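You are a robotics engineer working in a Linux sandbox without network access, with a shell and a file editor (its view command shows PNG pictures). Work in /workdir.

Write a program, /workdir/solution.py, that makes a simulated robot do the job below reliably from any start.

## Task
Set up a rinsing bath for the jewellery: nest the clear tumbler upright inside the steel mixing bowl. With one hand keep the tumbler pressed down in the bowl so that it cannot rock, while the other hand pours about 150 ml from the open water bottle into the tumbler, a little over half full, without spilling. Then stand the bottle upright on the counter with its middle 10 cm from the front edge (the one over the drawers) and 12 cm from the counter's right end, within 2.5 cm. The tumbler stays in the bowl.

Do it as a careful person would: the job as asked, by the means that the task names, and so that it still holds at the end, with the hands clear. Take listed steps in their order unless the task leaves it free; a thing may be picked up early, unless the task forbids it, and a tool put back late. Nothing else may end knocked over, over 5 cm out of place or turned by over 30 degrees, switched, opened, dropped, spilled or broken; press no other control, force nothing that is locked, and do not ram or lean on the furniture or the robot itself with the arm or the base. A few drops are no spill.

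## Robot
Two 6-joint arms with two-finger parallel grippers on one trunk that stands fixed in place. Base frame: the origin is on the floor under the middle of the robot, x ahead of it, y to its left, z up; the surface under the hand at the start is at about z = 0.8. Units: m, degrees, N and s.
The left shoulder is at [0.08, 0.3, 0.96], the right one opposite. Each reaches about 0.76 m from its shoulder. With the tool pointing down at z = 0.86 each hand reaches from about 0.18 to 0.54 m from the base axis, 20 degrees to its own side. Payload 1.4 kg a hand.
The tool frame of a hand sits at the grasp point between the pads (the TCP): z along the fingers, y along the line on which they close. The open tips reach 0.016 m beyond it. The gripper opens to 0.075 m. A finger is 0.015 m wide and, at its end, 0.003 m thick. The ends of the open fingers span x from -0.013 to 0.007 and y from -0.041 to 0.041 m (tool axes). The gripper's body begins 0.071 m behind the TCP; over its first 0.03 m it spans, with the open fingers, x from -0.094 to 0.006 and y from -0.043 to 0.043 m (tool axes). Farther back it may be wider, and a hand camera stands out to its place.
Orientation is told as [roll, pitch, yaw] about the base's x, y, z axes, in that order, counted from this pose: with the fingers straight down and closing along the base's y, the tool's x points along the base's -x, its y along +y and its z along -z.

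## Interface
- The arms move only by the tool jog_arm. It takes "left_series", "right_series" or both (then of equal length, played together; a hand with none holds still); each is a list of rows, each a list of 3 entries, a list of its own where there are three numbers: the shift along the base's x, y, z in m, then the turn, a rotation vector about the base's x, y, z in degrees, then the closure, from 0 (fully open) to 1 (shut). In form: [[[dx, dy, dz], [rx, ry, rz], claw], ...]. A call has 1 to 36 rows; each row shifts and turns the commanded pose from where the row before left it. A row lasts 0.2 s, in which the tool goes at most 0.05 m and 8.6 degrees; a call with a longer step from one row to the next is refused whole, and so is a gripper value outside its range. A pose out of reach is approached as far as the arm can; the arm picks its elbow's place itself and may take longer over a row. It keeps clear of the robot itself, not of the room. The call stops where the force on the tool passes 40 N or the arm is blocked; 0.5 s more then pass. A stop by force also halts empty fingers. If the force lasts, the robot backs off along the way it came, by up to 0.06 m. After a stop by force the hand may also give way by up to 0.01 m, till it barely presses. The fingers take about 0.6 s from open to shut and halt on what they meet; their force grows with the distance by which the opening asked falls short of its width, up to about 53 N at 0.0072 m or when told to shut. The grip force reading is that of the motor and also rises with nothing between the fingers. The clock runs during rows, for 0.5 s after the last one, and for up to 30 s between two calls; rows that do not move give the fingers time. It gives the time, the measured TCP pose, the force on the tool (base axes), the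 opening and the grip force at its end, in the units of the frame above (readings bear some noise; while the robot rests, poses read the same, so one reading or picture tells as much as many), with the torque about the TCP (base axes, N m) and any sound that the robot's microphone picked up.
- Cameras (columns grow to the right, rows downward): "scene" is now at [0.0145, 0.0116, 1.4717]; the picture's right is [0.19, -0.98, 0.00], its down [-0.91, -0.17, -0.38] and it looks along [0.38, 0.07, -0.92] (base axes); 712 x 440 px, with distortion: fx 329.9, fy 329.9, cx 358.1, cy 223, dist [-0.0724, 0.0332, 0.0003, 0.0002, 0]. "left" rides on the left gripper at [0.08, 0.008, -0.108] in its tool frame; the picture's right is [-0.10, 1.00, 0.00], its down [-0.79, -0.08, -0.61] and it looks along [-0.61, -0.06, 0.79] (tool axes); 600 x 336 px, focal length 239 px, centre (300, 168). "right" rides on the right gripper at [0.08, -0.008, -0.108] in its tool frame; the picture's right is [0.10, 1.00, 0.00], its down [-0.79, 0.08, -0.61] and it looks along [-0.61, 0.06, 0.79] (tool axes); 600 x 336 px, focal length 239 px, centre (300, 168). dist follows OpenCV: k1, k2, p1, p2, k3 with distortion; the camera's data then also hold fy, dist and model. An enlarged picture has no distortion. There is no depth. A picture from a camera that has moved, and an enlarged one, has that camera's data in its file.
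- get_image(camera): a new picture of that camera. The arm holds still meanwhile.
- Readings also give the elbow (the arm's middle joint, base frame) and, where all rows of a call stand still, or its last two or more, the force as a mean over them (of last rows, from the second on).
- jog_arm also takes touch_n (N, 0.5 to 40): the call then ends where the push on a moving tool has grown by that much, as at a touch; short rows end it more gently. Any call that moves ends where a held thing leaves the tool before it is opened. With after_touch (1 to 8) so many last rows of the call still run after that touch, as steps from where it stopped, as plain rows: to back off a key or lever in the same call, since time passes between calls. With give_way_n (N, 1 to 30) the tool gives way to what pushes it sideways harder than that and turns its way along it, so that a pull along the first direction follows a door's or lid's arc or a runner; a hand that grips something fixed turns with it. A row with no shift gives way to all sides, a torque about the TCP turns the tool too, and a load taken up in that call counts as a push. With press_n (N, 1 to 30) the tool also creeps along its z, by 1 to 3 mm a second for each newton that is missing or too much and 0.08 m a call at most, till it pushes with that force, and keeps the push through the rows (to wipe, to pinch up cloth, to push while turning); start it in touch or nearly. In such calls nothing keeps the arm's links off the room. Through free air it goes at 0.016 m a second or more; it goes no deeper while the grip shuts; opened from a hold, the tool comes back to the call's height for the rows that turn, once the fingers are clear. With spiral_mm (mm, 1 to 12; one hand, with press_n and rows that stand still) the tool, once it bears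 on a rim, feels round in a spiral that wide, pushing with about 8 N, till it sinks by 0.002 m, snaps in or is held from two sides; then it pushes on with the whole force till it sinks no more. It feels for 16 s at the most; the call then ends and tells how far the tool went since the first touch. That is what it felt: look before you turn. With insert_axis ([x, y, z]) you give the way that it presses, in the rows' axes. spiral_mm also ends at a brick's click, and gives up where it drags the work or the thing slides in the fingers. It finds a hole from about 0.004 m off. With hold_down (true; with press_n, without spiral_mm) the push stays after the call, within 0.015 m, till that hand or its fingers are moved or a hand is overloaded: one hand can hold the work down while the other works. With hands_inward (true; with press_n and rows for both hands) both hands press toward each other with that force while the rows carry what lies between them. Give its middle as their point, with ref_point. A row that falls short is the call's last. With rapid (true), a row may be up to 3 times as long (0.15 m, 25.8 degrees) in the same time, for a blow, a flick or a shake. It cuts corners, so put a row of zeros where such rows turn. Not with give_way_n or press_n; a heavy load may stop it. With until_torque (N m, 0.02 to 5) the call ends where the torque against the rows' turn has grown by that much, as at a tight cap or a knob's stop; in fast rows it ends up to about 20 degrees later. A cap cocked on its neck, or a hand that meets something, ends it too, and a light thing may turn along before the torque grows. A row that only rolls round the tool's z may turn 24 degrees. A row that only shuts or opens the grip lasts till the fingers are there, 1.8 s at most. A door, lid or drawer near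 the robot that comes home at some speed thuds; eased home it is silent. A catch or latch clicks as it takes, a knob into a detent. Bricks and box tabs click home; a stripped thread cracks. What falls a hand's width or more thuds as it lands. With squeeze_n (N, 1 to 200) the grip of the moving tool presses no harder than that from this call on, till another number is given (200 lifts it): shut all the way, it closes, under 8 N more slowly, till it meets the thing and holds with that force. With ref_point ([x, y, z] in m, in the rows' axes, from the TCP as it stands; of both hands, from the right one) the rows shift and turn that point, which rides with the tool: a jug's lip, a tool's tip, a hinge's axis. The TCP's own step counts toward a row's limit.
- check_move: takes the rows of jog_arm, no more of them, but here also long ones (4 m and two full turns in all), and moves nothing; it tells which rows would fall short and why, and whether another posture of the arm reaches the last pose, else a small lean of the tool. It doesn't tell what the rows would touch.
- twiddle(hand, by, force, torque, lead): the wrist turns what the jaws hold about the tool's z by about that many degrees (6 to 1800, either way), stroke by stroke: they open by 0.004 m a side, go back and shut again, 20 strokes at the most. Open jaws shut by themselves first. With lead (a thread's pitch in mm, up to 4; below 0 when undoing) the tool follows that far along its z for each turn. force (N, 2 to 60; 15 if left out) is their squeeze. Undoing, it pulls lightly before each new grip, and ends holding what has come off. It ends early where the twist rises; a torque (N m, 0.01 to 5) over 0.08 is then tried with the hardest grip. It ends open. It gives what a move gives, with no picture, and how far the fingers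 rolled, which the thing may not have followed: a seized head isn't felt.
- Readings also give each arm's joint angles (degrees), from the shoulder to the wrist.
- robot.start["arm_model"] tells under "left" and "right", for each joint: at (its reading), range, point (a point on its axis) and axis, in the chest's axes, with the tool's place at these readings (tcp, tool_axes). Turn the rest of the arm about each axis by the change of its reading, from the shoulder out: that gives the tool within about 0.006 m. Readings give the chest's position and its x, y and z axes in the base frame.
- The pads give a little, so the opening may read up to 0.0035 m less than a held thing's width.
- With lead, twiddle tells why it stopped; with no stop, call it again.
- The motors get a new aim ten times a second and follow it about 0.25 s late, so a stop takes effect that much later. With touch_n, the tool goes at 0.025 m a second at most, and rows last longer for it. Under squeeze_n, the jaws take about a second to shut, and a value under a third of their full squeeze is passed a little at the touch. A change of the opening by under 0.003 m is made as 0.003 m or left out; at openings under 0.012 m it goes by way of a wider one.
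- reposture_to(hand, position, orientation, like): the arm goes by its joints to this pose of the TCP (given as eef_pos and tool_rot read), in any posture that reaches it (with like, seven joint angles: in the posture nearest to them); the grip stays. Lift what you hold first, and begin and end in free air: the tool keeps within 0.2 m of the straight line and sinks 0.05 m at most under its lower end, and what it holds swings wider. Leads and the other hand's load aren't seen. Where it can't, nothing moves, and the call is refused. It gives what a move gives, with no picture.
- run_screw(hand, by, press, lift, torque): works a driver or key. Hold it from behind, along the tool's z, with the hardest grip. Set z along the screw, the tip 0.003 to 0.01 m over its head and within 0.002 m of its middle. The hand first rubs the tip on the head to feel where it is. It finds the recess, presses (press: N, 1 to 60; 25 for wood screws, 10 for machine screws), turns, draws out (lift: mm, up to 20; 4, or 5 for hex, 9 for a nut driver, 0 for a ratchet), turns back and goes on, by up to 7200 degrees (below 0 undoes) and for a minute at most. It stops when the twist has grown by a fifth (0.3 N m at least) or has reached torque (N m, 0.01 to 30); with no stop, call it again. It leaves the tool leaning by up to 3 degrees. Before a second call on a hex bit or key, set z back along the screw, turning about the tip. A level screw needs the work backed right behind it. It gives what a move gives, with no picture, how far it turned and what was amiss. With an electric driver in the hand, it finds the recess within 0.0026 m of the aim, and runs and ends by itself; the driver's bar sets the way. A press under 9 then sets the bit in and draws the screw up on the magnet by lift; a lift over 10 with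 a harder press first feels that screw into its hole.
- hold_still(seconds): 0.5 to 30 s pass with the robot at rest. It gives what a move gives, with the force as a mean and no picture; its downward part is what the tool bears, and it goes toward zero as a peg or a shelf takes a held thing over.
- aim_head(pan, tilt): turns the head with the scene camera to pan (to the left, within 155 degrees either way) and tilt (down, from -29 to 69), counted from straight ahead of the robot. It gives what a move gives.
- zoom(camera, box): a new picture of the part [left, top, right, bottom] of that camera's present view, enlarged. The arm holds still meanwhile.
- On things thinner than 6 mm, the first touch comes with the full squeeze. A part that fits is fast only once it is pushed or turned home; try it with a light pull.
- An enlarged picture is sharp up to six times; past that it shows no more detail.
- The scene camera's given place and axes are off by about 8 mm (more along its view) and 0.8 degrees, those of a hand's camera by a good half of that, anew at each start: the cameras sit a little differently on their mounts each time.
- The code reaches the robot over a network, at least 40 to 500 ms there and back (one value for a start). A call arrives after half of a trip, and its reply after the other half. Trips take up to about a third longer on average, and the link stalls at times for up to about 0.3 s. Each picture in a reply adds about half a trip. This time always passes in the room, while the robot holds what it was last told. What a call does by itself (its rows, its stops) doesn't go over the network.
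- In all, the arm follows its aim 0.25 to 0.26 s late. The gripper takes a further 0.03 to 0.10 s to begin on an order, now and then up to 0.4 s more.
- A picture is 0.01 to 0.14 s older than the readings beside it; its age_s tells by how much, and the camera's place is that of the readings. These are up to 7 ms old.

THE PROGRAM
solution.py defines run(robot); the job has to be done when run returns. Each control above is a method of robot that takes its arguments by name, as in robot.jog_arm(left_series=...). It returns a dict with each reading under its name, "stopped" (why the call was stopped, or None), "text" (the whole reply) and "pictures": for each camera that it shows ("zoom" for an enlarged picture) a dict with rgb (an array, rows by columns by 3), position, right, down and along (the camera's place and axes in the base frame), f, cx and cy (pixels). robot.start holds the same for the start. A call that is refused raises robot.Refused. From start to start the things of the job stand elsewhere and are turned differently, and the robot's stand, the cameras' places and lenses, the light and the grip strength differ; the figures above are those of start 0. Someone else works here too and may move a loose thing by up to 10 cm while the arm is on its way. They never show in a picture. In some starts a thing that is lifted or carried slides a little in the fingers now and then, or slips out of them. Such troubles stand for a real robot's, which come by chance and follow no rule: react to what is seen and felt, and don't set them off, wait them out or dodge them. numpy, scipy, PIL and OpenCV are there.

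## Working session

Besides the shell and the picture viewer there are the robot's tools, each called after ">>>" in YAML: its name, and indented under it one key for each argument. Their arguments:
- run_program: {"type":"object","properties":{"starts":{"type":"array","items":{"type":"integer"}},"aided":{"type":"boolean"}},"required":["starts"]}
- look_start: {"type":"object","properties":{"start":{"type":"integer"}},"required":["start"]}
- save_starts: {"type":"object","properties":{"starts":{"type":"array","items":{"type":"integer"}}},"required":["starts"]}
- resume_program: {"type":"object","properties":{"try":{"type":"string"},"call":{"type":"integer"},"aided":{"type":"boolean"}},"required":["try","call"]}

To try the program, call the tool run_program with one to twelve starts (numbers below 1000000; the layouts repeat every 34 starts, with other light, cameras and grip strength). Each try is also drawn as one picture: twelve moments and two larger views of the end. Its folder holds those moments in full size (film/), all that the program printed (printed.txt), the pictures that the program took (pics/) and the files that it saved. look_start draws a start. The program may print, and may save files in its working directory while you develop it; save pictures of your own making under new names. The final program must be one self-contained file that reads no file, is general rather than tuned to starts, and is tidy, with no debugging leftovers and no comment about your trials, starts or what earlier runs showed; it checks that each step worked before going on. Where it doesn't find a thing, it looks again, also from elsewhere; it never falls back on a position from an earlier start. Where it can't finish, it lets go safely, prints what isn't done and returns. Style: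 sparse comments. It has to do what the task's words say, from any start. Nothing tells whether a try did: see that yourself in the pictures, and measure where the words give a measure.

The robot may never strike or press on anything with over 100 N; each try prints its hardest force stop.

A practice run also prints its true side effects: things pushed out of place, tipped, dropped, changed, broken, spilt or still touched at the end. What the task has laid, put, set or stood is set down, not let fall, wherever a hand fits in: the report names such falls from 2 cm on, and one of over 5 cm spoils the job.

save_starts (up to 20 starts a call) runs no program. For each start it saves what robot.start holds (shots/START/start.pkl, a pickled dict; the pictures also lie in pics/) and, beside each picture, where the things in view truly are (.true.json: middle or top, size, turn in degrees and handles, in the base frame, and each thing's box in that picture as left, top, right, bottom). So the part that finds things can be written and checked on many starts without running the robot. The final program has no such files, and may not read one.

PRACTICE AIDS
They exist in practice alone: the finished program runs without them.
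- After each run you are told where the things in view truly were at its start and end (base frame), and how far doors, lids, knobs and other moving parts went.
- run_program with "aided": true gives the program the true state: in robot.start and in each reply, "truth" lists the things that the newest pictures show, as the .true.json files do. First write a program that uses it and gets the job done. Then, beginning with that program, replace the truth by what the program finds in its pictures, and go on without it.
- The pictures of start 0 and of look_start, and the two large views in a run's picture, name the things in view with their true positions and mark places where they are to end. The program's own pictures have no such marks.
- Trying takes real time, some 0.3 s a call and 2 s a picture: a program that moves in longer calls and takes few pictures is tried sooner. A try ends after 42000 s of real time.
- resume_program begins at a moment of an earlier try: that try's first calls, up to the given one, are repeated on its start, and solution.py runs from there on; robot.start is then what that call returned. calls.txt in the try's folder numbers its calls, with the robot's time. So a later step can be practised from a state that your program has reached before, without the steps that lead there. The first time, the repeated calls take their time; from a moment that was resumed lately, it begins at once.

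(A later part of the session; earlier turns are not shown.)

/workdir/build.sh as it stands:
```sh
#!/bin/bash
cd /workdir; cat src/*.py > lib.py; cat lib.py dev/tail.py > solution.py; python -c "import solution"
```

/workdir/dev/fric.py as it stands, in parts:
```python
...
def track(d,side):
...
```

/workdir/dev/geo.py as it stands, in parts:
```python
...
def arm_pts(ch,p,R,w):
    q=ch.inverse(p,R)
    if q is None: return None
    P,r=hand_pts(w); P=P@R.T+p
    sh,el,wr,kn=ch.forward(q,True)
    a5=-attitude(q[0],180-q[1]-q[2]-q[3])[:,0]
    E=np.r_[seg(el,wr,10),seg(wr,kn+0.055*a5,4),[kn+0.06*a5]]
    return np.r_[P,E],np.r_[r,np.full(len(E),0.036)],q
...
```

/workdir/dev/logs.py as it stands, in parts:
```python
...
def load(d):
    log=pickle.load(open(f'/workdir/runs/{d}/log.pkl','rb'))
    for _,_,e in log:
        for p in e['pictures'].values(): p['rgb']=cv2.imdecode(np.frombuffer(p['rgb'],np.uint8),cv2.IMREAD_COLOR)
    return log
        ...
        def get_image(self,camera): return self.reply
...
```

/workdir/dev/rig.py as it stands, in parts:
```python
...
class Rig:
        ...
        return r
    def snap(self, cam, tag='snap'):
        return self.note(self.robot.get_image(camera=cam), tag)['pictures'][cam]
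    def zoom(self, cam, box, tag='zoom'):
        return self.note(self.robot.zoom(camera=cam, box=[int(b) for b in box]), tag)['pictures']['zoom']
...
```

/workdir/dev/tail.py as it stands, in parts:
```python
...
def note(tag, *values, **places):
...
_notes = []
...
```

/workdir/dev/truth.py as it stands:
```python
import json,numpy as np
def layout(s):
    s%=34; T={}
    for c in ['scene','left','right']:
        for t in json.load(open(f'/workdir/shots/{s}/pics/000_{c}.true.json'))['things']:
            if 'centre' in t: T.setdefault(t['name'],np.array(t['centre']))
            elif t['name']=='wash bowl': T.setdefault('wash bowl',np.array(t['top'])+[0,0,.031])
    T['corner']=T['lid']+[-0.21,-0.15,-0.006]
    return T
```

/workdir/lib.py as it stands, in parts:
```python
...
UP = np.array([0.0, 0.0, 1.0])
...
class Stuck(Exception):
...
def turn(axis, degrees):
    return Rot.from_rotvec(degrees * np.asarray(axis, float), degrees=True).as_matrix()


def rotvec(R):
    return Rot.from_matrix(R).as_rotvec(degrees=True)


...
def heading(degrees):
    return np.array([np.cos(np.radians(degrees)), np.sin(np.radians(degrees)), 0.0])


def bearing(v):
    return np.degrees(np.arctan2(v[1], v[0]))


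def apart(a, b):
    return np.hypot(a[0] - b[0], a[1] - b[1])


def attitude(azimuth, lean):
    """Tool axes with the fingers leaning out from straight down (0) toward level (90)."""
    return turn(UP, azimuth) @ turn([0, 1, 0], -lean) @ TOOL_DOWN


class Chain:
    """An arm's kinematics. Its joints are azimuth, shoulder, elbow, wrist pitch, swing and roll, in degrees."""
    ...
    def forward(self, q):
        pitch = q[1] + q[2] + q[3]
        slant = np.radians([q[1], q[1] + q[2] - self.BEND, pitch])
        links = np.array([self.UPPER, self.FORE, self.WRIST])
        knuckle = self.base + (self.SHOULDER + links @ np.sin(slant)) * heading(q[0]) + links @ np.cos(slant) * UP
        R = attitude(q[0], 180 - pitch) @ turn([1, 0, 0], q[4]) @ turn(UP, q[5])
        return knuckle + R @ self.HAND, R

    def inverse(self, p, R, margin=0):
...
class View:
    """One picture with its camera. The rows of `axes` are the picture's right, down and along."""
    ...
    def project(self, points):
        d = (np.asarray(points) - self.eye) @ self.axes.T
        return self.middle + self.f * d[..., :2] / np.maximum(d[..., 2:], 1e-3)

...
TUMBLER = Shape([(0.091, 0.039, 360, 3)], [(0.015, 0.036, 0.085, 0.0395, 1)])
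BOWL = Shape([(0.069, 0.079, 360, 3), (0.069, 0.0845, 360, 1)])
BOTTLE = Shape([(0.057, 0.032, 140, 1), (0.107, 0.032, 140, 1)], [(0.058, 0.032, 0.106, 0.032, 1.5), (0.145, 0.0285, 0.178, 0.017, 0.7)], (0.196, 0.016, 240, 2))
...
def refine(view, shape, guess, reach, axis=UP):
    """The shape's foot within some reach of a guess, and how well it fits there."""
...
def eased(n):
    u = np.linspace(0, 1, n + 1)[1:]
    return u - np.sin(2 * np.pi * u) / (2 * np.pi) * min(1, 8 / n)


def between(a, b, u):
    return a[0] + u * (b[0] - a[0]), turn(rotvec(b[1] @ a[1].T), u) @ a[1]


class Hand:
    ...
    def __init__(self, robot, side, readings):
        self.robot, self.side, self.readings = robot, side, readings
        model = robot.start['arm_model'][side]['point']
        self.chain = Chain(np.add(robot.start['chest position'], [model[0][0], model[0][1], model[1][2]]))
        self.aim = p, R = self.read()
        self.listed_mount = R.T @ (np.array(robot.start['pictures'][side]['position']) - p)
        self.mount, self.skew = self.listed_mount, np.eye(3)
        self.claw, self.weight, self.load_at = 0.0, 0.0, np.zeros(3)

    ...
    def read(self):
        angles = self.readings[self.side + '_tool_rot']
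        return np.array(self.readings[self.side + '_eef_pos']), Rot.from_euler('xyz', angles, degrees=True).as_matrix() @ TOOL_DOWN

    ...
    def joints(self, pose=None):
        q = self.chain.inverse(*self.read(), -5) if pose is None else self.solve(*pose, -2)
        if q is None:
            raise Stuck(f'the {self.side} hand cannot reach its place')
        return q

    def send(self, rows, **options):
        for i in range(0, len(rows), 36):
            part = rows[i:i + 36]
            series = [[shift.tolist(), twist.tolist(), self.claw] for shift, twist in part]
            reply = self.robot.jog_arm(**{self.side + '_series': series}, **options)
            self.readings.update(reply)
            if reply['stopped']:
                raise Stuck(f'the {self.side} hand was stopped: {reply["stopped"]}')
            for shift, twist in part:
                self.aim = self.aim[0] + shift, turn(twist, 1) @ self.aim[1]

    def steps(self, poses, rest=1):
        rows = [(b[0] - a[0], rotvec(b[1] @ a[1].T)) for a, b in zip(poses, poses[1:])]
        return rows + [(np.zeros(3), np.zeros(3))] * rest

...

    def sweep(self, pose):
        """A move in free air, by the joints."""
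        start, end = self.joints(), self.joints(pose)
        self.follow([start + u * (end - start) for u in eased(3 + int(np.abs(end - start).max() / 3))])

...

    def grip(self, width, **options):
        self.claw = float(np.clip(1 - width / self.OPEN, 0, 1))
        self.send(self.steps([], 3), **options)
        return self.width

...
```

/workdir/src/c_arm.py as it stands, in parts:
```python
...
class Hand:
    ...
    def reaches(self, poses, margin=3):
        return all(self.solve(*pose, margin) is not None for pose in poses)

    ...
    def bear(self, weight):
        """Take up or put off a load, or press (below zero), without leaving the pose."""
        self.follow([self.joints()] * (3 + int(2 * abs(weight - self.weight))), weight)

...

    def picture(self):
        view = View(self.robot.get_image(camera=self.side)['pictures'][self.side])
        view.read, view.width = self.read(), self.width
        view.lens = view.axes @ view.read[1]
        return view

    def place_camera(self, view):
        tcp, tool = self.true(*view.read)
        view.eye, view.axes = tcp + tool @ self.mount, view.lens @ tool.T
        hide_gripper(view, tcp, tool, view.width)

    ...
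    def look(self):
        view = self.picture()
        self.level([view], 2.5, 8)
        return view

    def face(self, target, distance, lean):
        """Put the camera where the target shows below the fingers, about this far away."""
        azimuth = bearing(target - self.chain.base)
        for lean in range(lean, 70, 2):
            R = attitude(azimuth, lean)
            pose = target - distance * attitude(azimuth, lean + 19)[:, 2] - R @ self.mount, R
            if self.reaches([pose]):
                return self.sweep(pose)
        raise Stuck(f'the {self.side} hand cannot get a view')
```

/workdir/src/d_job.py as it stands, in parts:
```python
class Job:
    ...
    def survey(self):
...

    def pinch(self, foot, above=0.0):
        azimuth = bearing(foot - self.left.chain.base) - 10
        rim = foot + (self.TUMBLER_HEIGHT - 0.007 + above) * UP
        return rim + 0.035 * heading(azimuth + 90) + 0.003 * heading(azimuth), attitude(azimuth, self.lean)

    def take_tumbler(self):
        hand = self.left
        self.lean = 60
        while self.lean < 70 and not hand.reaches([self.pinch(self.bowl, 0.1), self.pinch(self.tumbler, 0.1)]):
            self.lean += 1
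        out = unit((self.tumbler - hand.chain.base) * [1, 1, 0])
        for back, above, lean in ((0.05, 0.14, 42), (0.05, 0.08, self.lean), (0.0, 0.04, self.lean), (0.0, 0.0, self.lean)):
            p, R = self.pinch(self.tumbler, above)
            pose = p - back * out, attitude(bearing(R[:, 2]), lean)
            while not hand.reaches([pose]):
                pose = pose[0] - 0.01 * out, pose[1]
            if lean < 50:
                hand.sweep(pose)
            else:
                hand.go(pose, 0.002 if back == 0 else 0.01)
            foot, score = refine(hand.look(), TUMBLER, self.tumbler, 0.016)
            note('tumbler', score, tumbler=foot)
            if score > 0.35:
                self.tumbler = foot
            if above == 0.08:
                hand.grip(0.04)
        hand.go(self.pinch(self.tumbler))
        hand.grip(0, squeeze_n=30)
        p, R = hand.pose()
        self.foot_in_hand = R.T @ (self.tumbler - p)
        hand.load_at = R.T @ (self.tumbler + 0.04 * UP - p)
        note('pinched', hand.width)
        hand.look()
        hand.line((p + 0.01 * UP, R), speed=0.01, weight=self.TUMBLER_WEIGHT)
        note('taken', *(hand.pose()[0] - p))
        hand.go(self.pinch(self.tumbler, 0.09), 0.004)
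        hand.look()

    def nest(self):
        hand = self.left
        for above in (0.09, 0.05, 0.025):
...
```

```bash
cd /workdir && cat > /tmp/a.py <<'E'
import sys,os; sys.path.insert(0,'dev'); sys.path.insert(0,'.')
from fric import *
for d in sorted(os.listdir('runs')):
    if not os.path.exists(f'runs/{d}/log.pkl'): continue
    try: log=load(d)
    except Exception as e: print(d,'no'); continue
    for i,(n,kw,e) in enumerate(log):
        ks=[k for k in e if 'reach' in k or 'short' in k]
        if ks: print(d,i,ks,[e[k] for k in ks],[l for l in e['text'].split('\n') if 'reach' in l])
for i,A,q0,q1,g,h in track('010_start14','right')[-16:]:
    a,b=h.chain.forward(A[-1]),h.chain.forward(q1)
    print(i,'cmd',A[-1]-A[0],'lag',A[-1]-q1,int(g),(a[0]-b[0])*1000,rotvec(a[1]@b[1].T))
print()
for i,A,q0,q1,g,h in track('011_start14','left'):
    a,b=h.chain.forward(A[-1]),h.chain.forward(q1)
    if 84<=i<=98 or 42<=i<=49: print(i,'cmd',(a[0]-h.chain.forward(A[0])[0])*1000,'got',(b[0]-h.chain.forward(q0)[0])*1000,int(g),(a[0]-b[0])*1000,rotvec(a[1]@b[1].T))
E
python /tmp/a.py
```

```text
004_start5 no
005_start5 no
006_start5 no
007_start5 no
008_start14 no
008_start21 no
008_start30 no
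009_start14 no
009_start21 no
009_start30 no
011_start14 91 ['left hand out of reach, approached as far as the arm can'] ["row 1 (row 1: the arm can't take that pose from this posture; short by 0.0 m and 4.0 degrees)"] ["left hand out of reach, approached as far as the arm can: row 1 (row 1: the arm can't take that pose from this posture; short by 0.0 m and 4.0 degrees)"]
65 cmd [-0.37  1.12  0.46 -1.72 -0.42 -0.44] lag [-0.39  0.52  0.58 -0.94 -0.52 -0.51] 0 [-0.16 -1.83 -4.69] [-0.3   0.15  0.29]
67 cmd [  0.2   23.11   4.4  -27.73  -0.38   0.09] lag [-0.17  0.38  0.42 -0.77 -0.29 -0.4 ] 0 [-1.25 -0.93 -2.53] [-0.27 -0.    0.25]
68 cmd [ 0.2  -0.57  0.26  0.16  0.21  0.11] lag [ 0.02 -0.18  0.54 -0.49 -0.08 -0.29] 0 [-1.84 -0.03 -0.08] [-0.23 -0.15  0.21]
69 cmd [ 0.19 -0.56  0.12  0.29  0.2   0.1 ] lag [ 0.09 -0.63  0.28 -0.02  0.01 -0.22] 0 [-0.63  0.47  3.17] [-0.16 -0.39  0.16]
70 cmd [ 0.07 -0.43 -0.27  0.46  0.09  0.08] lag [ 0.13 -0.82 -0.05  0.26  0.16 -0.12] 0 [0.98 0.57 5.62] [-0.1  -0.63  0.02]
72 cmd [  0.2    5.18 -10.1    4.75   0.4   -0.06] lag [ 0.22  0.51 -0.52  0.45  0.38 -0.15] 0 [ 1.1   0.77 -2.51] [-0.33  0.41 -0.09]
73 cmd [ 0.1   1.21 -0.48  0.33  0.23 -0.02] lag [ 0.26  0.61 -0.4  -0.03  0.62 -0.18] 0 [ 1.32  0.47 -2.34] [-0.41  0.14 -0.25]
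75 cmd [-0.23  4.82 -8.32  3.33 -0.26  0.05] lag [ 0.03  0.8  -0.2  -0.38  0.17 -0.15] 0 [ 0.73 -0.21 -4.35] [-0.23  0.2  -0.07]
76 cmd [-0.2   0.23  0.23 -0.41 -0.43  0.03] lag [-0.08  0.65 -0.06 -0.45 -0.16 -0.14] 0 [ 0.33 -0.29 -3.76] [-0.09  0.14  0.13]
78 cmd [0. 0. 0. 0. 0. 0.] lag [ 0.08  0.46 -0.02 -0.19 -0.02 -0.06] 1 [-0.27  0.71 -3.26] [-0.08  0.25  0.12]
80 cmd [-0.   -5.16 -2.11 -1.57  0.07 -0.07] lag [-0.05 -2.91 -1.75 -5.63 -0.04 -0.09] 1 [22.99  2.25 59.28] [  1.11 -10.23   0.02]
81 cmd [-0.13 -4.42 -2.06  4.58 -0.1   0.05] lag [-0.07 -2.81 -1.85 -5.82 -0.07 -0.05] 1 [20.38  1.82 61.01] [  1.16 -10.41   0.01]
83 cmd [-0.    6.11  2.76 -8.86  0.09  0.02] lag [-0.05 -1.12 -1.14 -7.08  0.07  0.02] 1 [19.82  1.62 45.11] [ 1.05 -9.28 -0.12]
84 cmd [-0.    1.73  1.34  5.82 -0.06  0.05] lag [-0.08 -0.13 -0.4  -2.17  0.03 -0.04] 1 [ 7.24 -0.01 11.68] [ 0.25 -2.69 -0.09]
85 cmd [0. 0. 0. 0. 0. 0.] lag [-0.1  -0.09 -0.31 -1.48  0.03 -0.01] 0 [ 5.14 -0.41  8.28] [ 0.19 -1.88 -0.12]
86 cmd [ 0.1  -9.44 17.87 -9.5  -0.11  0.1 ] lag [-0.08 -0.5   0.17 -0.61 -0.09 -0.01] 0 [ 1.04 -0.24  5.07] [ 0.13 -0.93  0.01]

42 cmd [-2.45  1.06 -3.62] got [-2.4  1.1 -1.7] 0 [-1.19  2.49  7.98] [ 0.22 -0.5   0.05]
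44 cmd [  0.41   0.09 -16.01] got [-0.7  0.4 -9.2] 0 [-0.08  2.18  1.18] [ 0.2  -0.4   0.22]
45 cmd [ -7.17   2.28 -34.69] got [ -1.9   1.7 -13.5] 0 [ -5.35   2.76 -20.01] [0.65 2.76 0.26]
46 cmd [0. 0. 0.] got [ 0.8 -0.4  2.1] 0 [ -6.15   3.16 -22.11] [0.67 3.08 0.28]
47 cmd [-5.78  0.25 20.27] got [-13.6   1.9 -13.3] 0 [ 1.67  1.51 11.46] [-0.03 -1.13 -0.15]
49 cmd [15.86 -7.63 -6.12] got [16.9 -4.9  9.6] 0 [ 0.63 -1.22 -4.26] [ 0.24  0.06 -0.48]
85 cmd [ 7.74 -2.92 44.24] got [ 5.5 -2.1 22. ] 0 [ 1.99  2.32 15.25] [-0.26 -1.8  -0.05]
86 cmd [-5.46  1.82 -2.86] got [-1.5  0.8  4.8] 0 [-1.97  3.34  7.59] [ 0.34 -0.37  0.14]
87 cmd [-3.85  1.   -7.58] got [-3.9  1.  -6.6] 0 [-1.92  3.35  6.61] [ 0.22 -0.27 -0.14]
89 cmd [  0.23   0.15 -16.31] got [-0.9  0.4 -5.2] 0 [-0.79  3.1  -4.5 ] [0.3  0.02 0.01]
90 cmd [ -7.21   2.51 -39.41] got [ -0.1   0.5 -18. ] 0 [ -7.9    5.11 -25.92] [0.84 3.71 0.12]
91 cmd [0. 0. 0.] got [ 1.5 -0.1  3.5] 0 [ -9.4    5.21 -29.42] [0.99 4.41 0.15]
92 cmd [ 5.1  -4.24 24.36] got [-5.2 -1.4 -3.9] 0 [ 0.91  2.36 -1.15] [0.78 4.12 0.12]
94 cmd [ 19.83 -13.49 -11.  ] got [ 21.5 -10.7  -4.2] 0 [-0.76 -0.43 -7.95] [ 0.91  4.57 -0.25]
95 cmd [-1.67 -2.79 -6.8 ] got [ 0.2 -2.1 -2. ] 0 [ -2.63  -1.12 -12.75] [ 1.02  5.03 -0.41]
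96 cmd [-1.87 -0.69 -4.8 ] got [ 0.3 -0.7 -0.2] 0 [ -4.8   -1.11 -17.34] [ 1.15  5.69 -0.55]
97 cmd [-2.17  0.01 -4.6 ] got [-0.1 -0.2 -0.4] 0 [ -6.86  -0.89 -21.54] [ 1.29  6.24 -0.61]
98 cmd [0. 0. 0.] got [-1.9 -4.7 -3.8] 1 [ -4.96   3.81 -17.74] [1.64 5.89 0.37]
```

```bash
cd /workdir && cat > /tmp/a.py <<'E'
import sys,os; sys.path.insert(0,'dev'); sys.path.insert(0,'.')
from fric import *
def lever(q):
    s=np.sin(np.radians([q[1],q[1]+q[2]-13.76,q[1]+q[2]+q[3]]))
    return s
for d,side in(('011_start14','left'),('011_start1','left'),('010_start5','right'),('010_start14','right'),('010_start5','left'),('010_start14','left')):
    O=[o for o in track(d,side) if not o[4] and not(d=='011_start14' and o[0]>38)]
    print(d,side)
    for j in (1,2,3):
        rows=[]
        for i,A,q0,q1,_,h in O:
            s=np.sign(A[-1,j]-A[max(-5,-len(A)),j])
            if abs(q1[j]-q0[j])>.6 and s==np.sign(q1[j]-q0[j]):
                p,R=h.chain.forward(q1); rows.append((round(apart(p,h.chain.base),2),int(s),round(A[-1,j]-q1[j],2)))
        rows.sort(key=lambda r:(r[1],r[0]))
        print('  j',j+1,' '.join(f'{r:.2f}:{l:+.2f}' for r,s,l in rows if s<0)[:150],' | ',' '.join(f'{r:.2f}:{l:+.2f}' for r,s,l in rows if s>0)[:150])
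E
python /tmp/a.py
```

```text
011_start14 left
  j 2 0.25:-0.78 0.34:-0.60 0.61:-1.15  |  0.41:+0.60 0.54:+0.74 0.62:+0.97 0.63:+0.90
  j 3 0.34:-0.28 0.41:-0.53 0.54:-0.10 0.62:-0.84 0.63:-0.44  |  0.25:+0.59 0.61:+0.80 0.62:+0.59 0.62:+0.17
  j 4 0.25:-0.44 0.41:-0.20 0.54:-0.06 0.61:-1.00 0.62:-0.87 0.62:-0.61 0.62:-0.34 0.63:-0.19  |  0.34:-0.12 0.62:+0.65
011_start1 left
  j 2 0.24:-0.38 0.25:-0.28 0.33:-0.86 0.41:-0.48 0.42:-0.41 0.42:-0.59 0.43:-0.55 0.43:-0.75 0.43:-0.41 0.43:-0.51 0.43:-0.83 0.44:-0.53 0.44:-0.53 0.45:-0  |  0.41:+0.76 0.42:+0.40 0.42:+0.41 0.42:+0.77 0.43:+0.52 0.44:+0.76 0.44:+0.63 0.44:+0.40 0.44:+0.92 0.44:+0.67 0.44:+0.47 0.44:+0.63 0.44:+0.75 0.44:+0
  j 3 0.24:-0.43 0.41:-0.61 0.41:-0.03 0.42:-0.30 0.43:-0.33 0.43:-0.32 0.43:-0.54 0.43:-0.58 0.44:-0.78 0.44:-0.52 0.45:-0.63 0.45:-0.10 0.45:-1.00 0.45:-0  |  0.25:+0.24 0.33:+0.84 0.42:+0.47 0.42:+0.42 0.42:+0.57 0.43:+0.59 0.44:+0.38 0.44:+0.47 0.44:+0.11 0.44:+0.37 0.44:+0.15 0.44:+0.09 0.45:+0.27 0.45:+0
  j 4 0.25:-0.28 0.33:-0.71 0.41:-0.47 0.42:-0.72 0.42:-0.44 0.42:-0.91 0.43:-0.75 0.44:-1.13 0.44:-0.65 0.44:-0.44 0.44:-1.16 0.44:-0.31 0.44:-0.53 0.44:-0  |  0.41:-0.28 0.42:-0.01 0.43:+0.00 0.43:-0.13 0.43:+0.24 0.44:+0.02 0.44:+0.49 0.44:+0.21 0.45:+0.65 0.45:-0.05 0.45:+0.86 0.45:+0.62
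010_start5 right
  j 2 0.21:-0.15 0.34:-0.66 0.35:-0.28 0.38:-0.54  |  0.38:+0.71 0.38:+0.40 0.41:+0.41 0.45:+0.73
  j 3 0.34:-0.52 0.38:-0.63 0.41:-0.71 0.41:-0.50 0.45:-0.68  |  0.21:+0.27 0.35:+0.35 0.35:+0.69 0.35:+0.33 0.38:+0.24 0.38:+0.37
  j 4 0.35:-0.73 0.35:-1.27 0.35:-0.80 0.38:-0.37 0.38:-0.95 0.38:-0.62  |  0.21:+0.52 0.34:+0.07 0.41:+0.96 0.41:+0.45 0.45:+0.63
010_start14 right
  j 2 0.21:-0.10 0.33:-0.82 0.46:-0.50  |  0.43:+0.61 0.43:+0.52 0.46:+0.38 0.49:+0.51 0.49:+0.61 0.53:+0.80
  j 3 0.33:-0.01 0.38:+0.06 0.49:-0.52 0.53:-0.20  |  0.21:-0.00 0.43:+0.52 0.43:+0.45 0.46:+0.17
  j 4 0.38:-0.59 0.43:-0.99 0.43:-0.71 0.43:-0.94 0.46:-0.77 0.46:-0.61  |  0.21:+0.75 0.33:-0.17 0.49:+0.45 0.49:-0.03 0.53:-0.38
010_start5 left
  j 2 0.25:-0.65 0.34:-0.75 0.44:-0.33 0.45:-0.60  |  0.41:+0.55 0.49:+0.66 0.49:+0.54 0.50:+0.51 0.50:+0.76 0.50:+0.55
  j 3 0.34:-0.05 0.41:-0.50 0.49:-0.66 0.49:-0.46 0.50:-0.45 0.50:-0.84 0.51:-1.27 0.52:-1.10  |  0.25:+0.42 0.44:-0.03 0.45:+0.24 0.49:+0.01 0.50:+0.10
  j 4 0.25:-0.30 0.41:-0.37 0.44:-0.12 0.45:-0.57 0.49:-0.33 0.50:-0.37 0.50:-0.88 0.51:-2.22 0.52:-2.69  |  0.34:+0.00 0.49:+0.31
010_start14 left
  j 2 0.25:-0.62 0.34:-0.82 0.57:-1.08 0.58:-1.24 0.61:-1.11 0.62:-1.26  |  0.41:+0.26 0.57:+0.36 0.62:+0.82 0.62:+0.77 0.62:+0.81 0.65:+0.76 0.66:+0.77
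  j 3 0.34:-0.20 0.41:-0.11 0.57:+0.11 0.62:-0.42 0.62:-0.68 0.66:-0.35 0.66:+0.05  |  0.25:+0.46 0.57:+0.67 0.58:+1.13 0.62:+0.25 0.62:+0.57 0.62:+0.78
  j 4 0.25:-0.35 0.41:-0.49 0.57:-0.25 0.57:-0.66 0.58:-1.01 0.62:-0.10 0.62:-0.14 0.62:+0.35  |  0.34:-0.07 0.62:+0.04 0.66:+0.44 0.66:-0.31
```

```bash
cd /workdir && cat > /tmp/a.py <<'E'
import sys,os; sys.path.insert(0,'dev'); sys.path.insert(0,'.')
from fric import *
for d,side in(('011_start1','left'),('010_start5','right'),('010_start14','right')):
    log=load(d); D=[];L1=[];L2=[]
    for i,A,q0,q1,g,h in track(d,side):
        j=np.array(log[i][2][side+'_joint angles']); j=np.array([j[0],j[1],j[3],j[4],j[5]-90,j[6]])
        D.append(q1-j)
        s=np.sign(A[-1]-A[max(-5,-len(A))]); ok=(abs(q1-q0)>.6)&(s==np.sign(q1-q0))&(not g)
        L1.append(np.where(ok,(A[-1]-q1)*s,np.nan)); L2.append(np.where(ok,(A[-1]-j)*s,np.nan))
    D=np.array(D); print(d,side,'mean',D.mean(0),'sd',D.std(0)); print('   ik',np.nanmean(L1,0),np.nanstd(L1,0),' read',np.nanmean(L2,0),np.nanstd(L2,0))
E
python /tmp/a.py 2>/dev/null
```

```text
011_start1 left mean [13.85  0.03 -0.06  0.01 36.59 13.57] sd [7.9  0.04 0.05 0.07 9.04 5.85]
   ik [0.15 0.57 0.43 0.4  0.13 0.2 ] [0.16 0.17 0.26 0.38 0.16 0.14]  read [-0.66  0.57  0.41  0.39 14.35 -2.63] [21.68  0.17  0.29  0.36 27.12 15.09]
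010_start5 right mean [ 0.02  0.03  0.01 -0.04  0.03  0.01] sd [0.06 0.04 0.05 0.06 0.1  0.04]
   ik [0.23 0.48 0.48 0.67 0.33 0.39] [0.21 0.2  0.17 0.31 0.12 0.22]  read [0.22 0.48 0.48 0.67 0.37 0.41] [0.22 0.2  0.17 0.33 0.17 0.21]
010_start14 right mean [-0.    0.03  0.04 -0.07  0.   -0.01] sd [0.04 0.05 0.06 0.08 0.07 0.04]
   ik [0.13 0.54 0.23 0.48 0.13 0.25] [0.03 0.2  0.22 0.44 0.22 0.04]  read [0.11 0.55 0.22 0.51 0.13 0.26] [0.03 0.2  0.28 0.46 0.21 0.07]
```

```bash
cd /workdir && python - <<'E'
import re
s=open('src/c_arm.py').read()
a=s.index("    def send(self, rows"); b=s.index("    def sweep(self, pose)")
new='''    def lead(self, q, weight):
        """How far the aim has to lie off the joints, against their friction and the load."""
        reach = apart(self.chain.forward(q)[0], self.chain.base)
        lead = np.array([0.18, 1.35 * reach, 0.38, 0.38, 0.16, 0.2]) * (1 + 0.06 * max(weight, 0)) * self.way
        return lead - weight * self.chain.give(q, self.load_at) if weight else lead

    def lag(self):
        aim = self.chain.inverse(*self.aim, -30)
        return self.lead(self.joints(), self.weight) if aim is None else aim - self.joints()

    def send(self, aims, rest=1, **options):
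        """Jog through these commanded poses. The robot keeps its aim between calls, so it is tracked here."""
        aims = [self.aim] + list(aims)
        aims += [aims[-1]] * rest
        for i in range(0, len(aims) - 1, 36):
            part = aims[i:i + 37]
            rows = [[(b[0] - a[0]).tolist(), rotvec(b[1] @ a[1].T).tolist(), self.claw] for a, b in zip(part, part[1:])]
            reply = self.robot.jog_arm(**{self.side + '_series': rows}, **options)
            self.readings.update(reply)
            self.aim = part[-1]
            if reply['stopped'] or 'out of reach' in reply['text']:
                q = self.joints()
                self.aim = self.chain.forward(q + self.lead(q, self.weight))
            if reply['stopped']:
                raise Stuck(f'the {self.side} hand was stopped: {reply["stopped"]}')

    def follow(self, path, weight=None, rest=1):
        """Run along a path of joint angles; the load may change on the way. What the lead does not explain fades out."""
        path = [self.joints()] + list(path)
        weight = self.weight if weight is None else weight
        extra = self.lag() - self.lead(path[0], self.weight)
        limit, memory = (2.5, 40) if weight > 0 else (0.8, 2)
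        kept, aims = np.clip(extra, -limit, limit), []
        for k, q in enumerate(path[1:], 1):
            u = k / (len(path) - 1)
            self.way = np.clip(self.way + (q - path[k - 1]) / 0.12, -1, 1)
            rest_of_lag = kept * np.exp(-np.abs(q - path[0]) / memory) + (extra - kept) * (1 - u)
            aims.append(self.chain.forward(q + self.lead(q, self.weight + u * (weight - self.weight)) + rest_of_lag))
        self.weight = weight
        self.send(aims, rest)

    def line(self, pose, speed=0.08, spin=25, **how):
        start = self.pose()
        seconds = max(np.linalg.norm(pose[0] - start[0]) / speed, np.linalg.norm(rotvec(pose[1] @ start[1].T)) / spin)
        self.follow([self.joints(between(start, pose, u)) for u in eased(2 + int(seconds / 0.2))], **how)

    def go(self, pose, within=0.002, **how):
        """A straight move with corrections. Returns how far off the hand ended."""
        self.line(pose, **how)
        for k in range(4):
            p, R = self.pose()
            short, askew = np.linalg.norm(p - pose[0]), np.linalg.norm(rotvec(R @ pose[1].T))
            if k == 3 or short < within and askew < 400 * within:
                note('      go', k, short * 1000, askew)
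                return short
            self.line(pose)

'''
s=s[:a]+new+s[b:]
s=s.replace("self.claw, self.weight, self.load_at = 0.0, 0.0, np.zeros(3)","self.claw, self.weight, self.load_at, self.way = 0.0, 0.0, np.zeros(3), np.zeros(6)")
s=s.replace("self.send(self.steps([], 3), **options)","self.send([], 3, **options)")
s=s.replace('''    def grip(self''','''    def heft(self):
        """A rough weight of the load, from how the joints lag."""
        q = self.joints()
        give = self.chain.give(q, self.load_at)
        self.weight = max((self.lead(q, 0) - self.lag()) @ give / (give @ give), 0.01)
        return self.weight

    def weigh(self, q):
        """The load in newtons, but for an offset that belongs to this aim. Strokes from both sides cancel the friction."""
        give, lags = self.chain.give(self.joints(), self.load_at), []
        for sign in (1, -1, 1, -1):
            start, far = self.chain.inverse(*self.aim), q + sign * np.array([0, 2, 2, 2.5, 0, 0])
            self.send([self.chain.forward(a + u * (b - a)) for a, b in ((start, far), (far, q)) for u in eased(6)], 2)
            self.way = -sign * np.array([0, 1, 1, 1, 0, 0])
            lags.append(self.lag())
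            note('        lag', *lags[-1])
        return -np.mean(lags, 0) @ give / (give @ give)

    def grip(self''')
open('src/c_arm.py','w').write(s)
E
cat > /tmp/p.py <<'E'
import sys; sys.path[:0]=['dev','.']
import numpy as np, geo
from truth import layout
import lib
from lib import turn,UP,attitude,heading,bearing
np.set_printoptions(precision=3,suppress=True,linewidth=170)
TAU=[0,20,38,50,60,70,80,90]; BACK=[.16,.11,.065,.02,.014,.012,.012,.012]; H=[.18,.15,.112,.082,.058,.038,.026,.022]
R_=lib.Chain([.06,-.3,.96])
def pose(C,beta,sig,tau):
    Rb=turn(UP,beta)@turn([0,1,0],tau); R=Rb@turn(UP,sig)@attitude(0,72)
    lip=C-np.interp(tau,TAU,BACK)*heading(beta); lip[2]=.896+np.interp(tau,TAU,H); base=lip-Rb@[.012,0,.213]
    return base+.08*Rb[:,2],R,geo.BP@Rb.T+base
for s in range(34):
    T=layout(s); C=T['wash bowl']; K=T['corner']; res=[]
    az=bearing(C-geo.L.base)-10; p=C+0.035*heading(az+90); p[2]=0.888
    A=geo.arm_pts(geo.L,p,attitude(az,60),0.008)
    for beta,sig in((92,-50),):
        m=99;cl=[]
        for tau in range(0,88,5):
            p,R,B=pose(C,beta,sig,tau); q=R_.inverse(p,R)
            if q is None: m=-1; continue
            m=min(m,(q-R_.LOW).min(),(R_.HIGH-q).min())
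            a=geo.arm_pts(geo.Rr,p,R,.061); P=np.r_[a[0],B]; r=np.r_[a[1],np.zeros(len(B))]
            over=P[:,0]>K[0]-r
            d=np.linalg.norm(P[:,None]-A[0][None],axis=2)-r[:,None]-A[1][None]
            cl.append([geo.cyl(P,r,C,.04,.896),geo.cyl(P,r,C,.085,.87),(P[over,2]-r[over]).min()-.8,d.min(),(np.maximum(K[0]+0.257-P[:,0],P[:,2]-0.885)-r).min()])
        print(s,C[:2],'margin',round(m),(np.min(cl,0)*1000).round(),np.argmin(cl,0)*5,np.round(R_.inverse(*pose(C,beta,sig,75)[:2])) if m>0 else '')
E
./build.sh && python /tmp/p.py
```

```text
0 [0.425 0.018] margin 23 [ 15.  15.  27.  19. 140.] [80 70 45 85  0] [ 43.  16. 120.  10.  36. -46.]
1 [0.434 0.017] margin 25 [ 15.  15.  27.  19. 131.] [80 70 45 85  0] [ 42.  17. 118.   9.  35. -47.]
2 [0.613 0.015] margin 47 [15. 15. 27. 22. 53.] [80 70 45 65 10] [ 28.  46.  73.  19.  26. -59.]
3 [0.546 0.032] margin 47 [15. 15. 27. 21. 69.] [80 70 45 85  0] [ 34.  36.  91.  14.  30. -54.]
4 [0.487 0.033] margin 38 [ 15.  15.  27.  20. 128.] [80 70 45 85  0] [ 38.  27. 105.  11.  33. -50.]
5 [0.446 0.013] margin 28 [ 15.  15.  27.  19. 119.] [80 70 45 85  0] [ 40.  18. 117.   9.  34. -48.]
6 [0.511 0.031] margin 43 [ 15.  15.  27.  21. 104.] [80 70 45 85  0] [ 36.  30. 100.  12.  32. -52.]
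7 [0.54  0.044] margin 46 [ 15.  15.  27.  21. 125.] [80 70 45 85  0] [ 35.  36.  90.  15.  31. -53.]
8 [ 0.539 -0.04 ] margin 44 [ 15.  15.  27.  20. 126.] [80 70 45 85  0] [ 26.  27. 105.   5.  25. -61.]
9 [ 0.54  -0.076] margin 39 [ 15.  15.  27.  19. 125.] [80 70 45 85  0] [ 21.  25. 110.   2.  22. -65.]
10 [0.526 0.11 ] margin 42 [15. 15. 27. 22. 89.] [80 70 45 60  0] [ 43.  44.  77.  25.  35. -46.]
11 [0.562 0.024] margin 48 [ 15.  15.  27.  21. 103.] [80 70 45 85  0] [ 32.  38.  88.  14.  29. -56.]
12 [0.516 0.03 ] margin 44 [15. 15. 27. 21. 99.] [80 70 45 85  0] [ 36.  31.  99.  12.  31. -52.]
13 [ 0.521 -0.029] margin 45 [15. 15. 27. 19. 94.] [80 70 45 85  0] [ 28.  25. 108.   5.  27. -59.]
14 [ 0.616 -0.016] margin 44 [15. 15. 27. 21. 50.] [80 70 45 85 15] [ 24.  43.  78.  15.  24. -62.]
15 [0.564 0.117] margin 33 [15. 15. 27. 21. 52.] [80 70 45 85 15] [ 40.  52.  62.  30.  34. -48.]
16 [ 0.498 -0.064] margin 40 [ 15.  15.  27.  18. 117.] [80 70 45 85  0] [ 25.  18. 118.   1.  25. -61.]
17 [ 0.434 -0.087] margin 27 [ 15.  15.  27.  17. 131.] [80 70 45 85  0] [ 26.   5. 135.  -2.  25. -60.]
18 [ 0.602 -0.089] margin 38 [15. 15. 27. 19. 63.] [80 70 45 85  0] [ 17.  35.  93.   7.  19. -68.]
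19 [0.476 0.015] margin 34 [ 15.  15.  27.  20. 139.] [80 70 45 85  0] [ 37.  23. 111.   9.  32. -51.]
20 [0.584 0.008] margin 48 [15. 15. 27. 21. 81.] [80 70 45 85  0] [ 29.  40.  85.  14.  27. -59.]
21 [ 0.515 -0.082] margin 38 [ 15.  15.  27.  18. 100.] [80 70 45 85  0] [ 21.  20. 117.  -0.  22. -64.]
22 [ 0.477 -0.075] margin 36 [ 15.  15.  27.  18. 138.] [80 70 45 85  0] [ 25.  14. 124.  -1.  24. -62.]
23 [ 0.438 -0.071] margin 27 [ 15.  15.  27.  17. 127.] [80 70 45 85  0] [ 29.   7. 132.  -1.  27. -59.]
24 [ 0.415 -0.014] margin 21 [ 15.  15.  27.  18. 150.] [80 70 45 85  0] [ 40.  10. 127.   6.  34. -49.]
25 [0.486 0.122] margin 40 [ 15.  15.  27.  20. 129.] [80 70 45 85  0] [ 47.  40.  83.  26.  38. -41.]
26 [0.554 0.026] margin 48 [15. 15. 27. 21. 61.] [80 70 45 85  0] [ 32.  36.  90.  14.  29. -55.]
27 [0.437 0.024] margin 26 [ 15.  15.  27.  19. 128.] [80 70 45 85  0] [ 42.  19. 116.  10.  35. -46.]
28 [ 0.527 -0.002] margin 46 [15. 15. 27. 20. 88.] [80 70 45 85  0] [ 31.  29. 102.   9.  28. -56.]
29 [0.541 0.05 ] margin 46 [ 15.  15.  27.  22. 124.] [80 70 45 65  0] [ 36.  37.  88.  16.  31. -52.]
30 [0.483 0.029] margin 36 [15. 15. 27. 20. 82.] [80 70 45 85  0] [ 38.  26. 106.  11.  33. -50.]
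31 [ 0.472 -0.103] margin 34 [ 15.  15.  27.  17. 143.] [80 70 45 85  0] [ 21.  11. 129.  -3.  22. -65.]
32 [ 0.484 -0.03 ] margin 36 [15. 15. 27. 19. 81.] [80 70 45 85  0] [ 31.  19. 117.   4.  28. -57.]
33 [ 0.464 -0.022] margin 31 [ 15.  15.  27.  19. 151.] [80 70 45 85  0] [ 34.  17. 120.   4.  30. -54.]
```

```bash
cd /workdir && python - <<'E'
s=open('src/c_arm.py').read()
s=s.replace('''    def picture(self):
        view = View(self.robot.get_image(camera=self.side)['pictures'][self.side])
''','''    def picture(self, box=None):
        reply = self.robot.get_image(camera=self.side) if box is None else self.robot.zoom(camera=self.side, box=box)
        view = View(reply['pictures'][self.side if box is None else 'zoom'])
''')
s=s.replace('''    def face(self''','''    def close_up(self, view, target, radius):
        """An enlarged picture of a target in a view that has just been taken."""
        size = np.array(view.grey.shape[::-1])
        half = np.clip(view.f * radius / np.linalg.norm(target - view.eye), 30, size[1] / 2 - 1) * size / size[1]
        middle = np.clip(view.project(target), half, size - half)
        close = self.picture([int(v) for v in np.r_[middle - half, middle + half]])
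        self.place_camera(close)
        return close

    def face(self''')
open('src/c_arm.py','w').write(s)
s=open('src/d_job.py').read()
a=s.index("    def pinch(self")
s=s[:a]+'''    def pinch(self, foot, above=0.0):
        """The left hand's pose on the tumbler's rim, rolled to suit its tapering wall."""
        azimuth = bearing(foot - self.left.chain.base) - 10
        rim = foot + (self.TUMBLER_HEIGHT - 0.005 + above) * UP + 0.0355 * heading(azimuth + 90)
        return rim, turn(heading(azimuth), -4) @ attitude(azimuth, self.lean)

    def take_tumbler(self):
        hand = self.left
        self.lean = 60
        while self.lean < 70 and not hand.reaches([self.pinch(self.bowl, 0.1), self.pinch(self.tumbler, 0.1)]):
            self.lean += 1
        hand.face(self.tumbler + 0.05 * UP, 0.27, 30)
        self.tumbler, score = refine(hand.look(), TUMBLER, self.tumbler, 0.016)
        note('face', score, tumbler=self.tumbler)
        hand.sweep(self.pinch(self.tumbler, 0.06))
        hand.grip(0.04)
        hand.go(self.pinch(self.tumbler, 0.045), 0.004)
        self.tumbler, score = refine(hand.look(), TUMBLER, self.tumbler, 0.012)
        note('above', score, tumbler=self.tumbler)
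        hand.go(self.pinch(self.tumbler, 0.025), 0.003)
        hand.go(self.pinch(self.tumbler), speed=0.03)
        hand.grip(0, squeeze_n=30)
        p, R = hand.pose()
        self.foot_in_hand = R.T @ (self.tumbler - p)
        hand.load_at = R.T @ (self.tumbler + 0.04 * UP - p)
        hand.look()
        note('pinched', hand.width, tumbler=self.tumbler)
        hand.line((p + 0.015 * UP, R), speed=0.012, weight=self.TUMBLER_WEIGHT)
        note('taken', *(hand.pose()[0] - p))
        hand.line(self.pinch(self.tumbler, 0.1))
        note('heft', hand.heft())
        hand.look()

    def nest(self):
        hand = self.left
        for above in (0.1, 0.035, 0.02):
            hand.go(self.pinch(self.bowl, above), 0.003)
            view = hand.look()
            foot, score = refine(view, BOWL, self.bowl, 0.016)
            p, R = hand.pose()
            note('nest', above, score, bowl=foot, tumbler=p + R @ self.foot_in_hand)
            snap(self, self.bowl + 0.07 * UP, 0.13, 'right', 'scene')
            if score > 0.45 and above < 0.05:
                self.bowl = foot
        hand.go(self.pinch(self.bowl, 0.01), speed=0.02)
        hand.line(self.pinch(self.bowl, self.BOWL_FLOOR), speed=0.005, weight=0)
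        hand.grip(0.03)
        hand.look()
        self.tumbler = self.bowl + self.BOWL_FLOOR * UP
        note('seated', tumbler=self.tumbler)
        hand.grip(0)
        p, R = hand.pose()
        hand.load_at = np.zeros(3)
        hand.way = np.sign(hand.chain.give(hand.joints(), hand.load_at)) * [0, 1, 1, 1, 0, 0]
        hand.bear(-4)
        hand.send([], 10, press_n=5, hold_down=True, insert_axis=[0, 0, -1])
        hand.look()
        note('held', hand.width, *(hand.pose()[0] - p), *rotvec(hand.pose()[1] @ R.T), tumbler=self.tumbler)

    def clasp(self, foot, azimuth, back=0.0, above=0.0):
        return foot + (self.GRASP_HEIGHT + above) * UP - back * heading(azimuth), attitude(azimuth, self.GRASP_LEAN)

    def approach_azimuth(self, foot):
        hand = self.right
        for extra in range(0, 70, 5):
            azimuth = bearing(foot - hand.chain.base) + extra
            if hand.reaches([self.clasp(foot, azimuth, back) for back in (0, 0.08)], 5):
                return azimuth
        raise Stuck('the bottle is out of reach')

    def take_bottle(self):
        hand = self.right
        self.bottle, score = refine(hand.look(), BOTTLE, self.bottle, 0.016)
        azimuth = self.approach_azimuth(self.bottle)
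        hand.sweep(self.clasp(self.bottle, azimuth, 0.1, 0.1))
        for back, above in ((0.1, 0.1), (0.07, 0), (0.035, 0), (0, 0)):
            hand.go(self.clasp(self.bottle, azimuth, back, above), 0.01 if above else 0.002, speed=0.06)
            foot, score = refine(hand.look(), BOTTLE, self.bottle, 0.016)
            note('bottle', score, bottle=foot)
            if score > 0.35:
                self.bottle = foot
        hand.grip(0, squeeze_n=30)
        hand.look()
        p, R = hand.pose()
        self.foot_in_hand = R.T @ (self.bottle - p)
        hand.load_at = R.T @ (self.bottle + 0.085 * UP - p)
        hand.line((p + 0.02 * UP, R), speed=0.01, weight=4.5)
        note('taken', hand.width, *(hand.pose()[0] - p), *rotvec(hand.pose()[1] @ R.T))
        hand.line((p + 0.1 * UP, R), speed=0.05)
        note('heft', hand.heft())
        hand.look()

    POUR = np.array([(0, 0.16, 0.18), (20, 0.11, 0.15), (38, 0.065, 0.112), (50, 0.02, 0.082), (60, 0.014, 0.058),
                     (70, 0.012, 0.038), (80, 0.012, 0.026), (90, 0.012, 0.022)])

    def pouring(self, tilt):
        """The right hand's pose with the bottle tipped this far toward the tumbler."""
        back, above = (np.interp(tilt, self.POUR[:, 0], self.POUR[:, k]) for k in (1, 2))
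        bottle = turn(UP, 92) @ turn([0, 1, 0], tilt)
        lip = self.target + above * UP - back * heading(92)
        R = bottle @ attitude(-50, self.GRASP_LEAN)
        return lip - bottle @ [0.012, 0, 0.213] - R @ self.foot_in_hand, R

    def tip(self, start, end, rate):
        hand = self.right
        hand.follow([hand.joints(self.pouring(start + u * (end - start))) for u in eased(2 + int(abs(end - start) / rate / 0.2))])

    def pour(self):
        hand = self.right
        self.target = self.tumbler + self.TUMBLER_HEIGHT * UP
        p, R = self.pouring(0)
        hand.line((p + 0.04 * UP, R), speed=0.06)
        hand.go((p, R))
        q = hand.chain.inverse(*hand.aim)
        note('weigh', hand.weigh(q), hand.weigh(q))
        snap(self, self.target + 0.04 * UP, 0.11, 'left', 'right', 'scene')
        tilts = [0, 40, 50, 55, 60, 64, 68, 72, 75]
        for a, b in zip(tilts, tilts[1:]):
            self.tip(a, b, 12 if b < 51 else 3)
            r = self.robot.hold_still(seconds=2)
            self.readings.update(r)
            p, R = hand.pose()
            want = self.pouring(b)
            note(f'tilt {b}', *((p - want[0]) * 1000), *rotvec(R @ want[1].T), *hand.lag(), bottle=p + R @ (self.foot_in_hand) + R @ attitude(-50, 72).T @ UP * 0.1065 - 0.1065 * UP)
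            _notes.append('    ' + str({k: v for k, v in r.items() if 'sound' in k or 'hear' in k or 'micro' in k}))
            snap(self, self.target + 0.04 * UP, 0.11, 'left', 'right', 'scene')
        self.tip(75, 45, 12)
        self.tip(45, 0, 15)
        note('heft', hand.heft())
        note('weigh', hand.weigh(q), hand.weigh(q))
        snap(self, self.target - 0.03 * UP, 0.11, 'left', 'right', 'scene')


def run(robot):
    job = Job(robot)
    job.survey()
    job.take_tumbler()
    job.nest()
    job.take_bottle()
    job.pour()
'''
open('src/d_job.py','w').write(s)
t=open('dev/tail.py').read()
if 'def snap' not in t:
    t+='''
def snap(job, target, radius, *cameras):
    for c in cameras:
        if c == 'scene':
            if not hasattr(job, '_aimed'):
                job._aimed = 1; d = job.bowl + 0.1 * UP - [0, 0, 1.47]
                job.readings.update(job.robot.aim_head(pan=float(bearing(d)), tilt=float(np.degrees(np.arctan2(-d[2], np.hypot(d[0], d[1]))))))
            job.robot.zoom(camera='scene', box=[356 - 89, 220 - 55, 356 + 89, 220 + 55])
        else:
            h = getattr(job, c); h.close_up(h.look(), target, radius)
'''
    open('dev/tail.py','w').write(t)
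E
./build.sh
```

```text
(no output)
```

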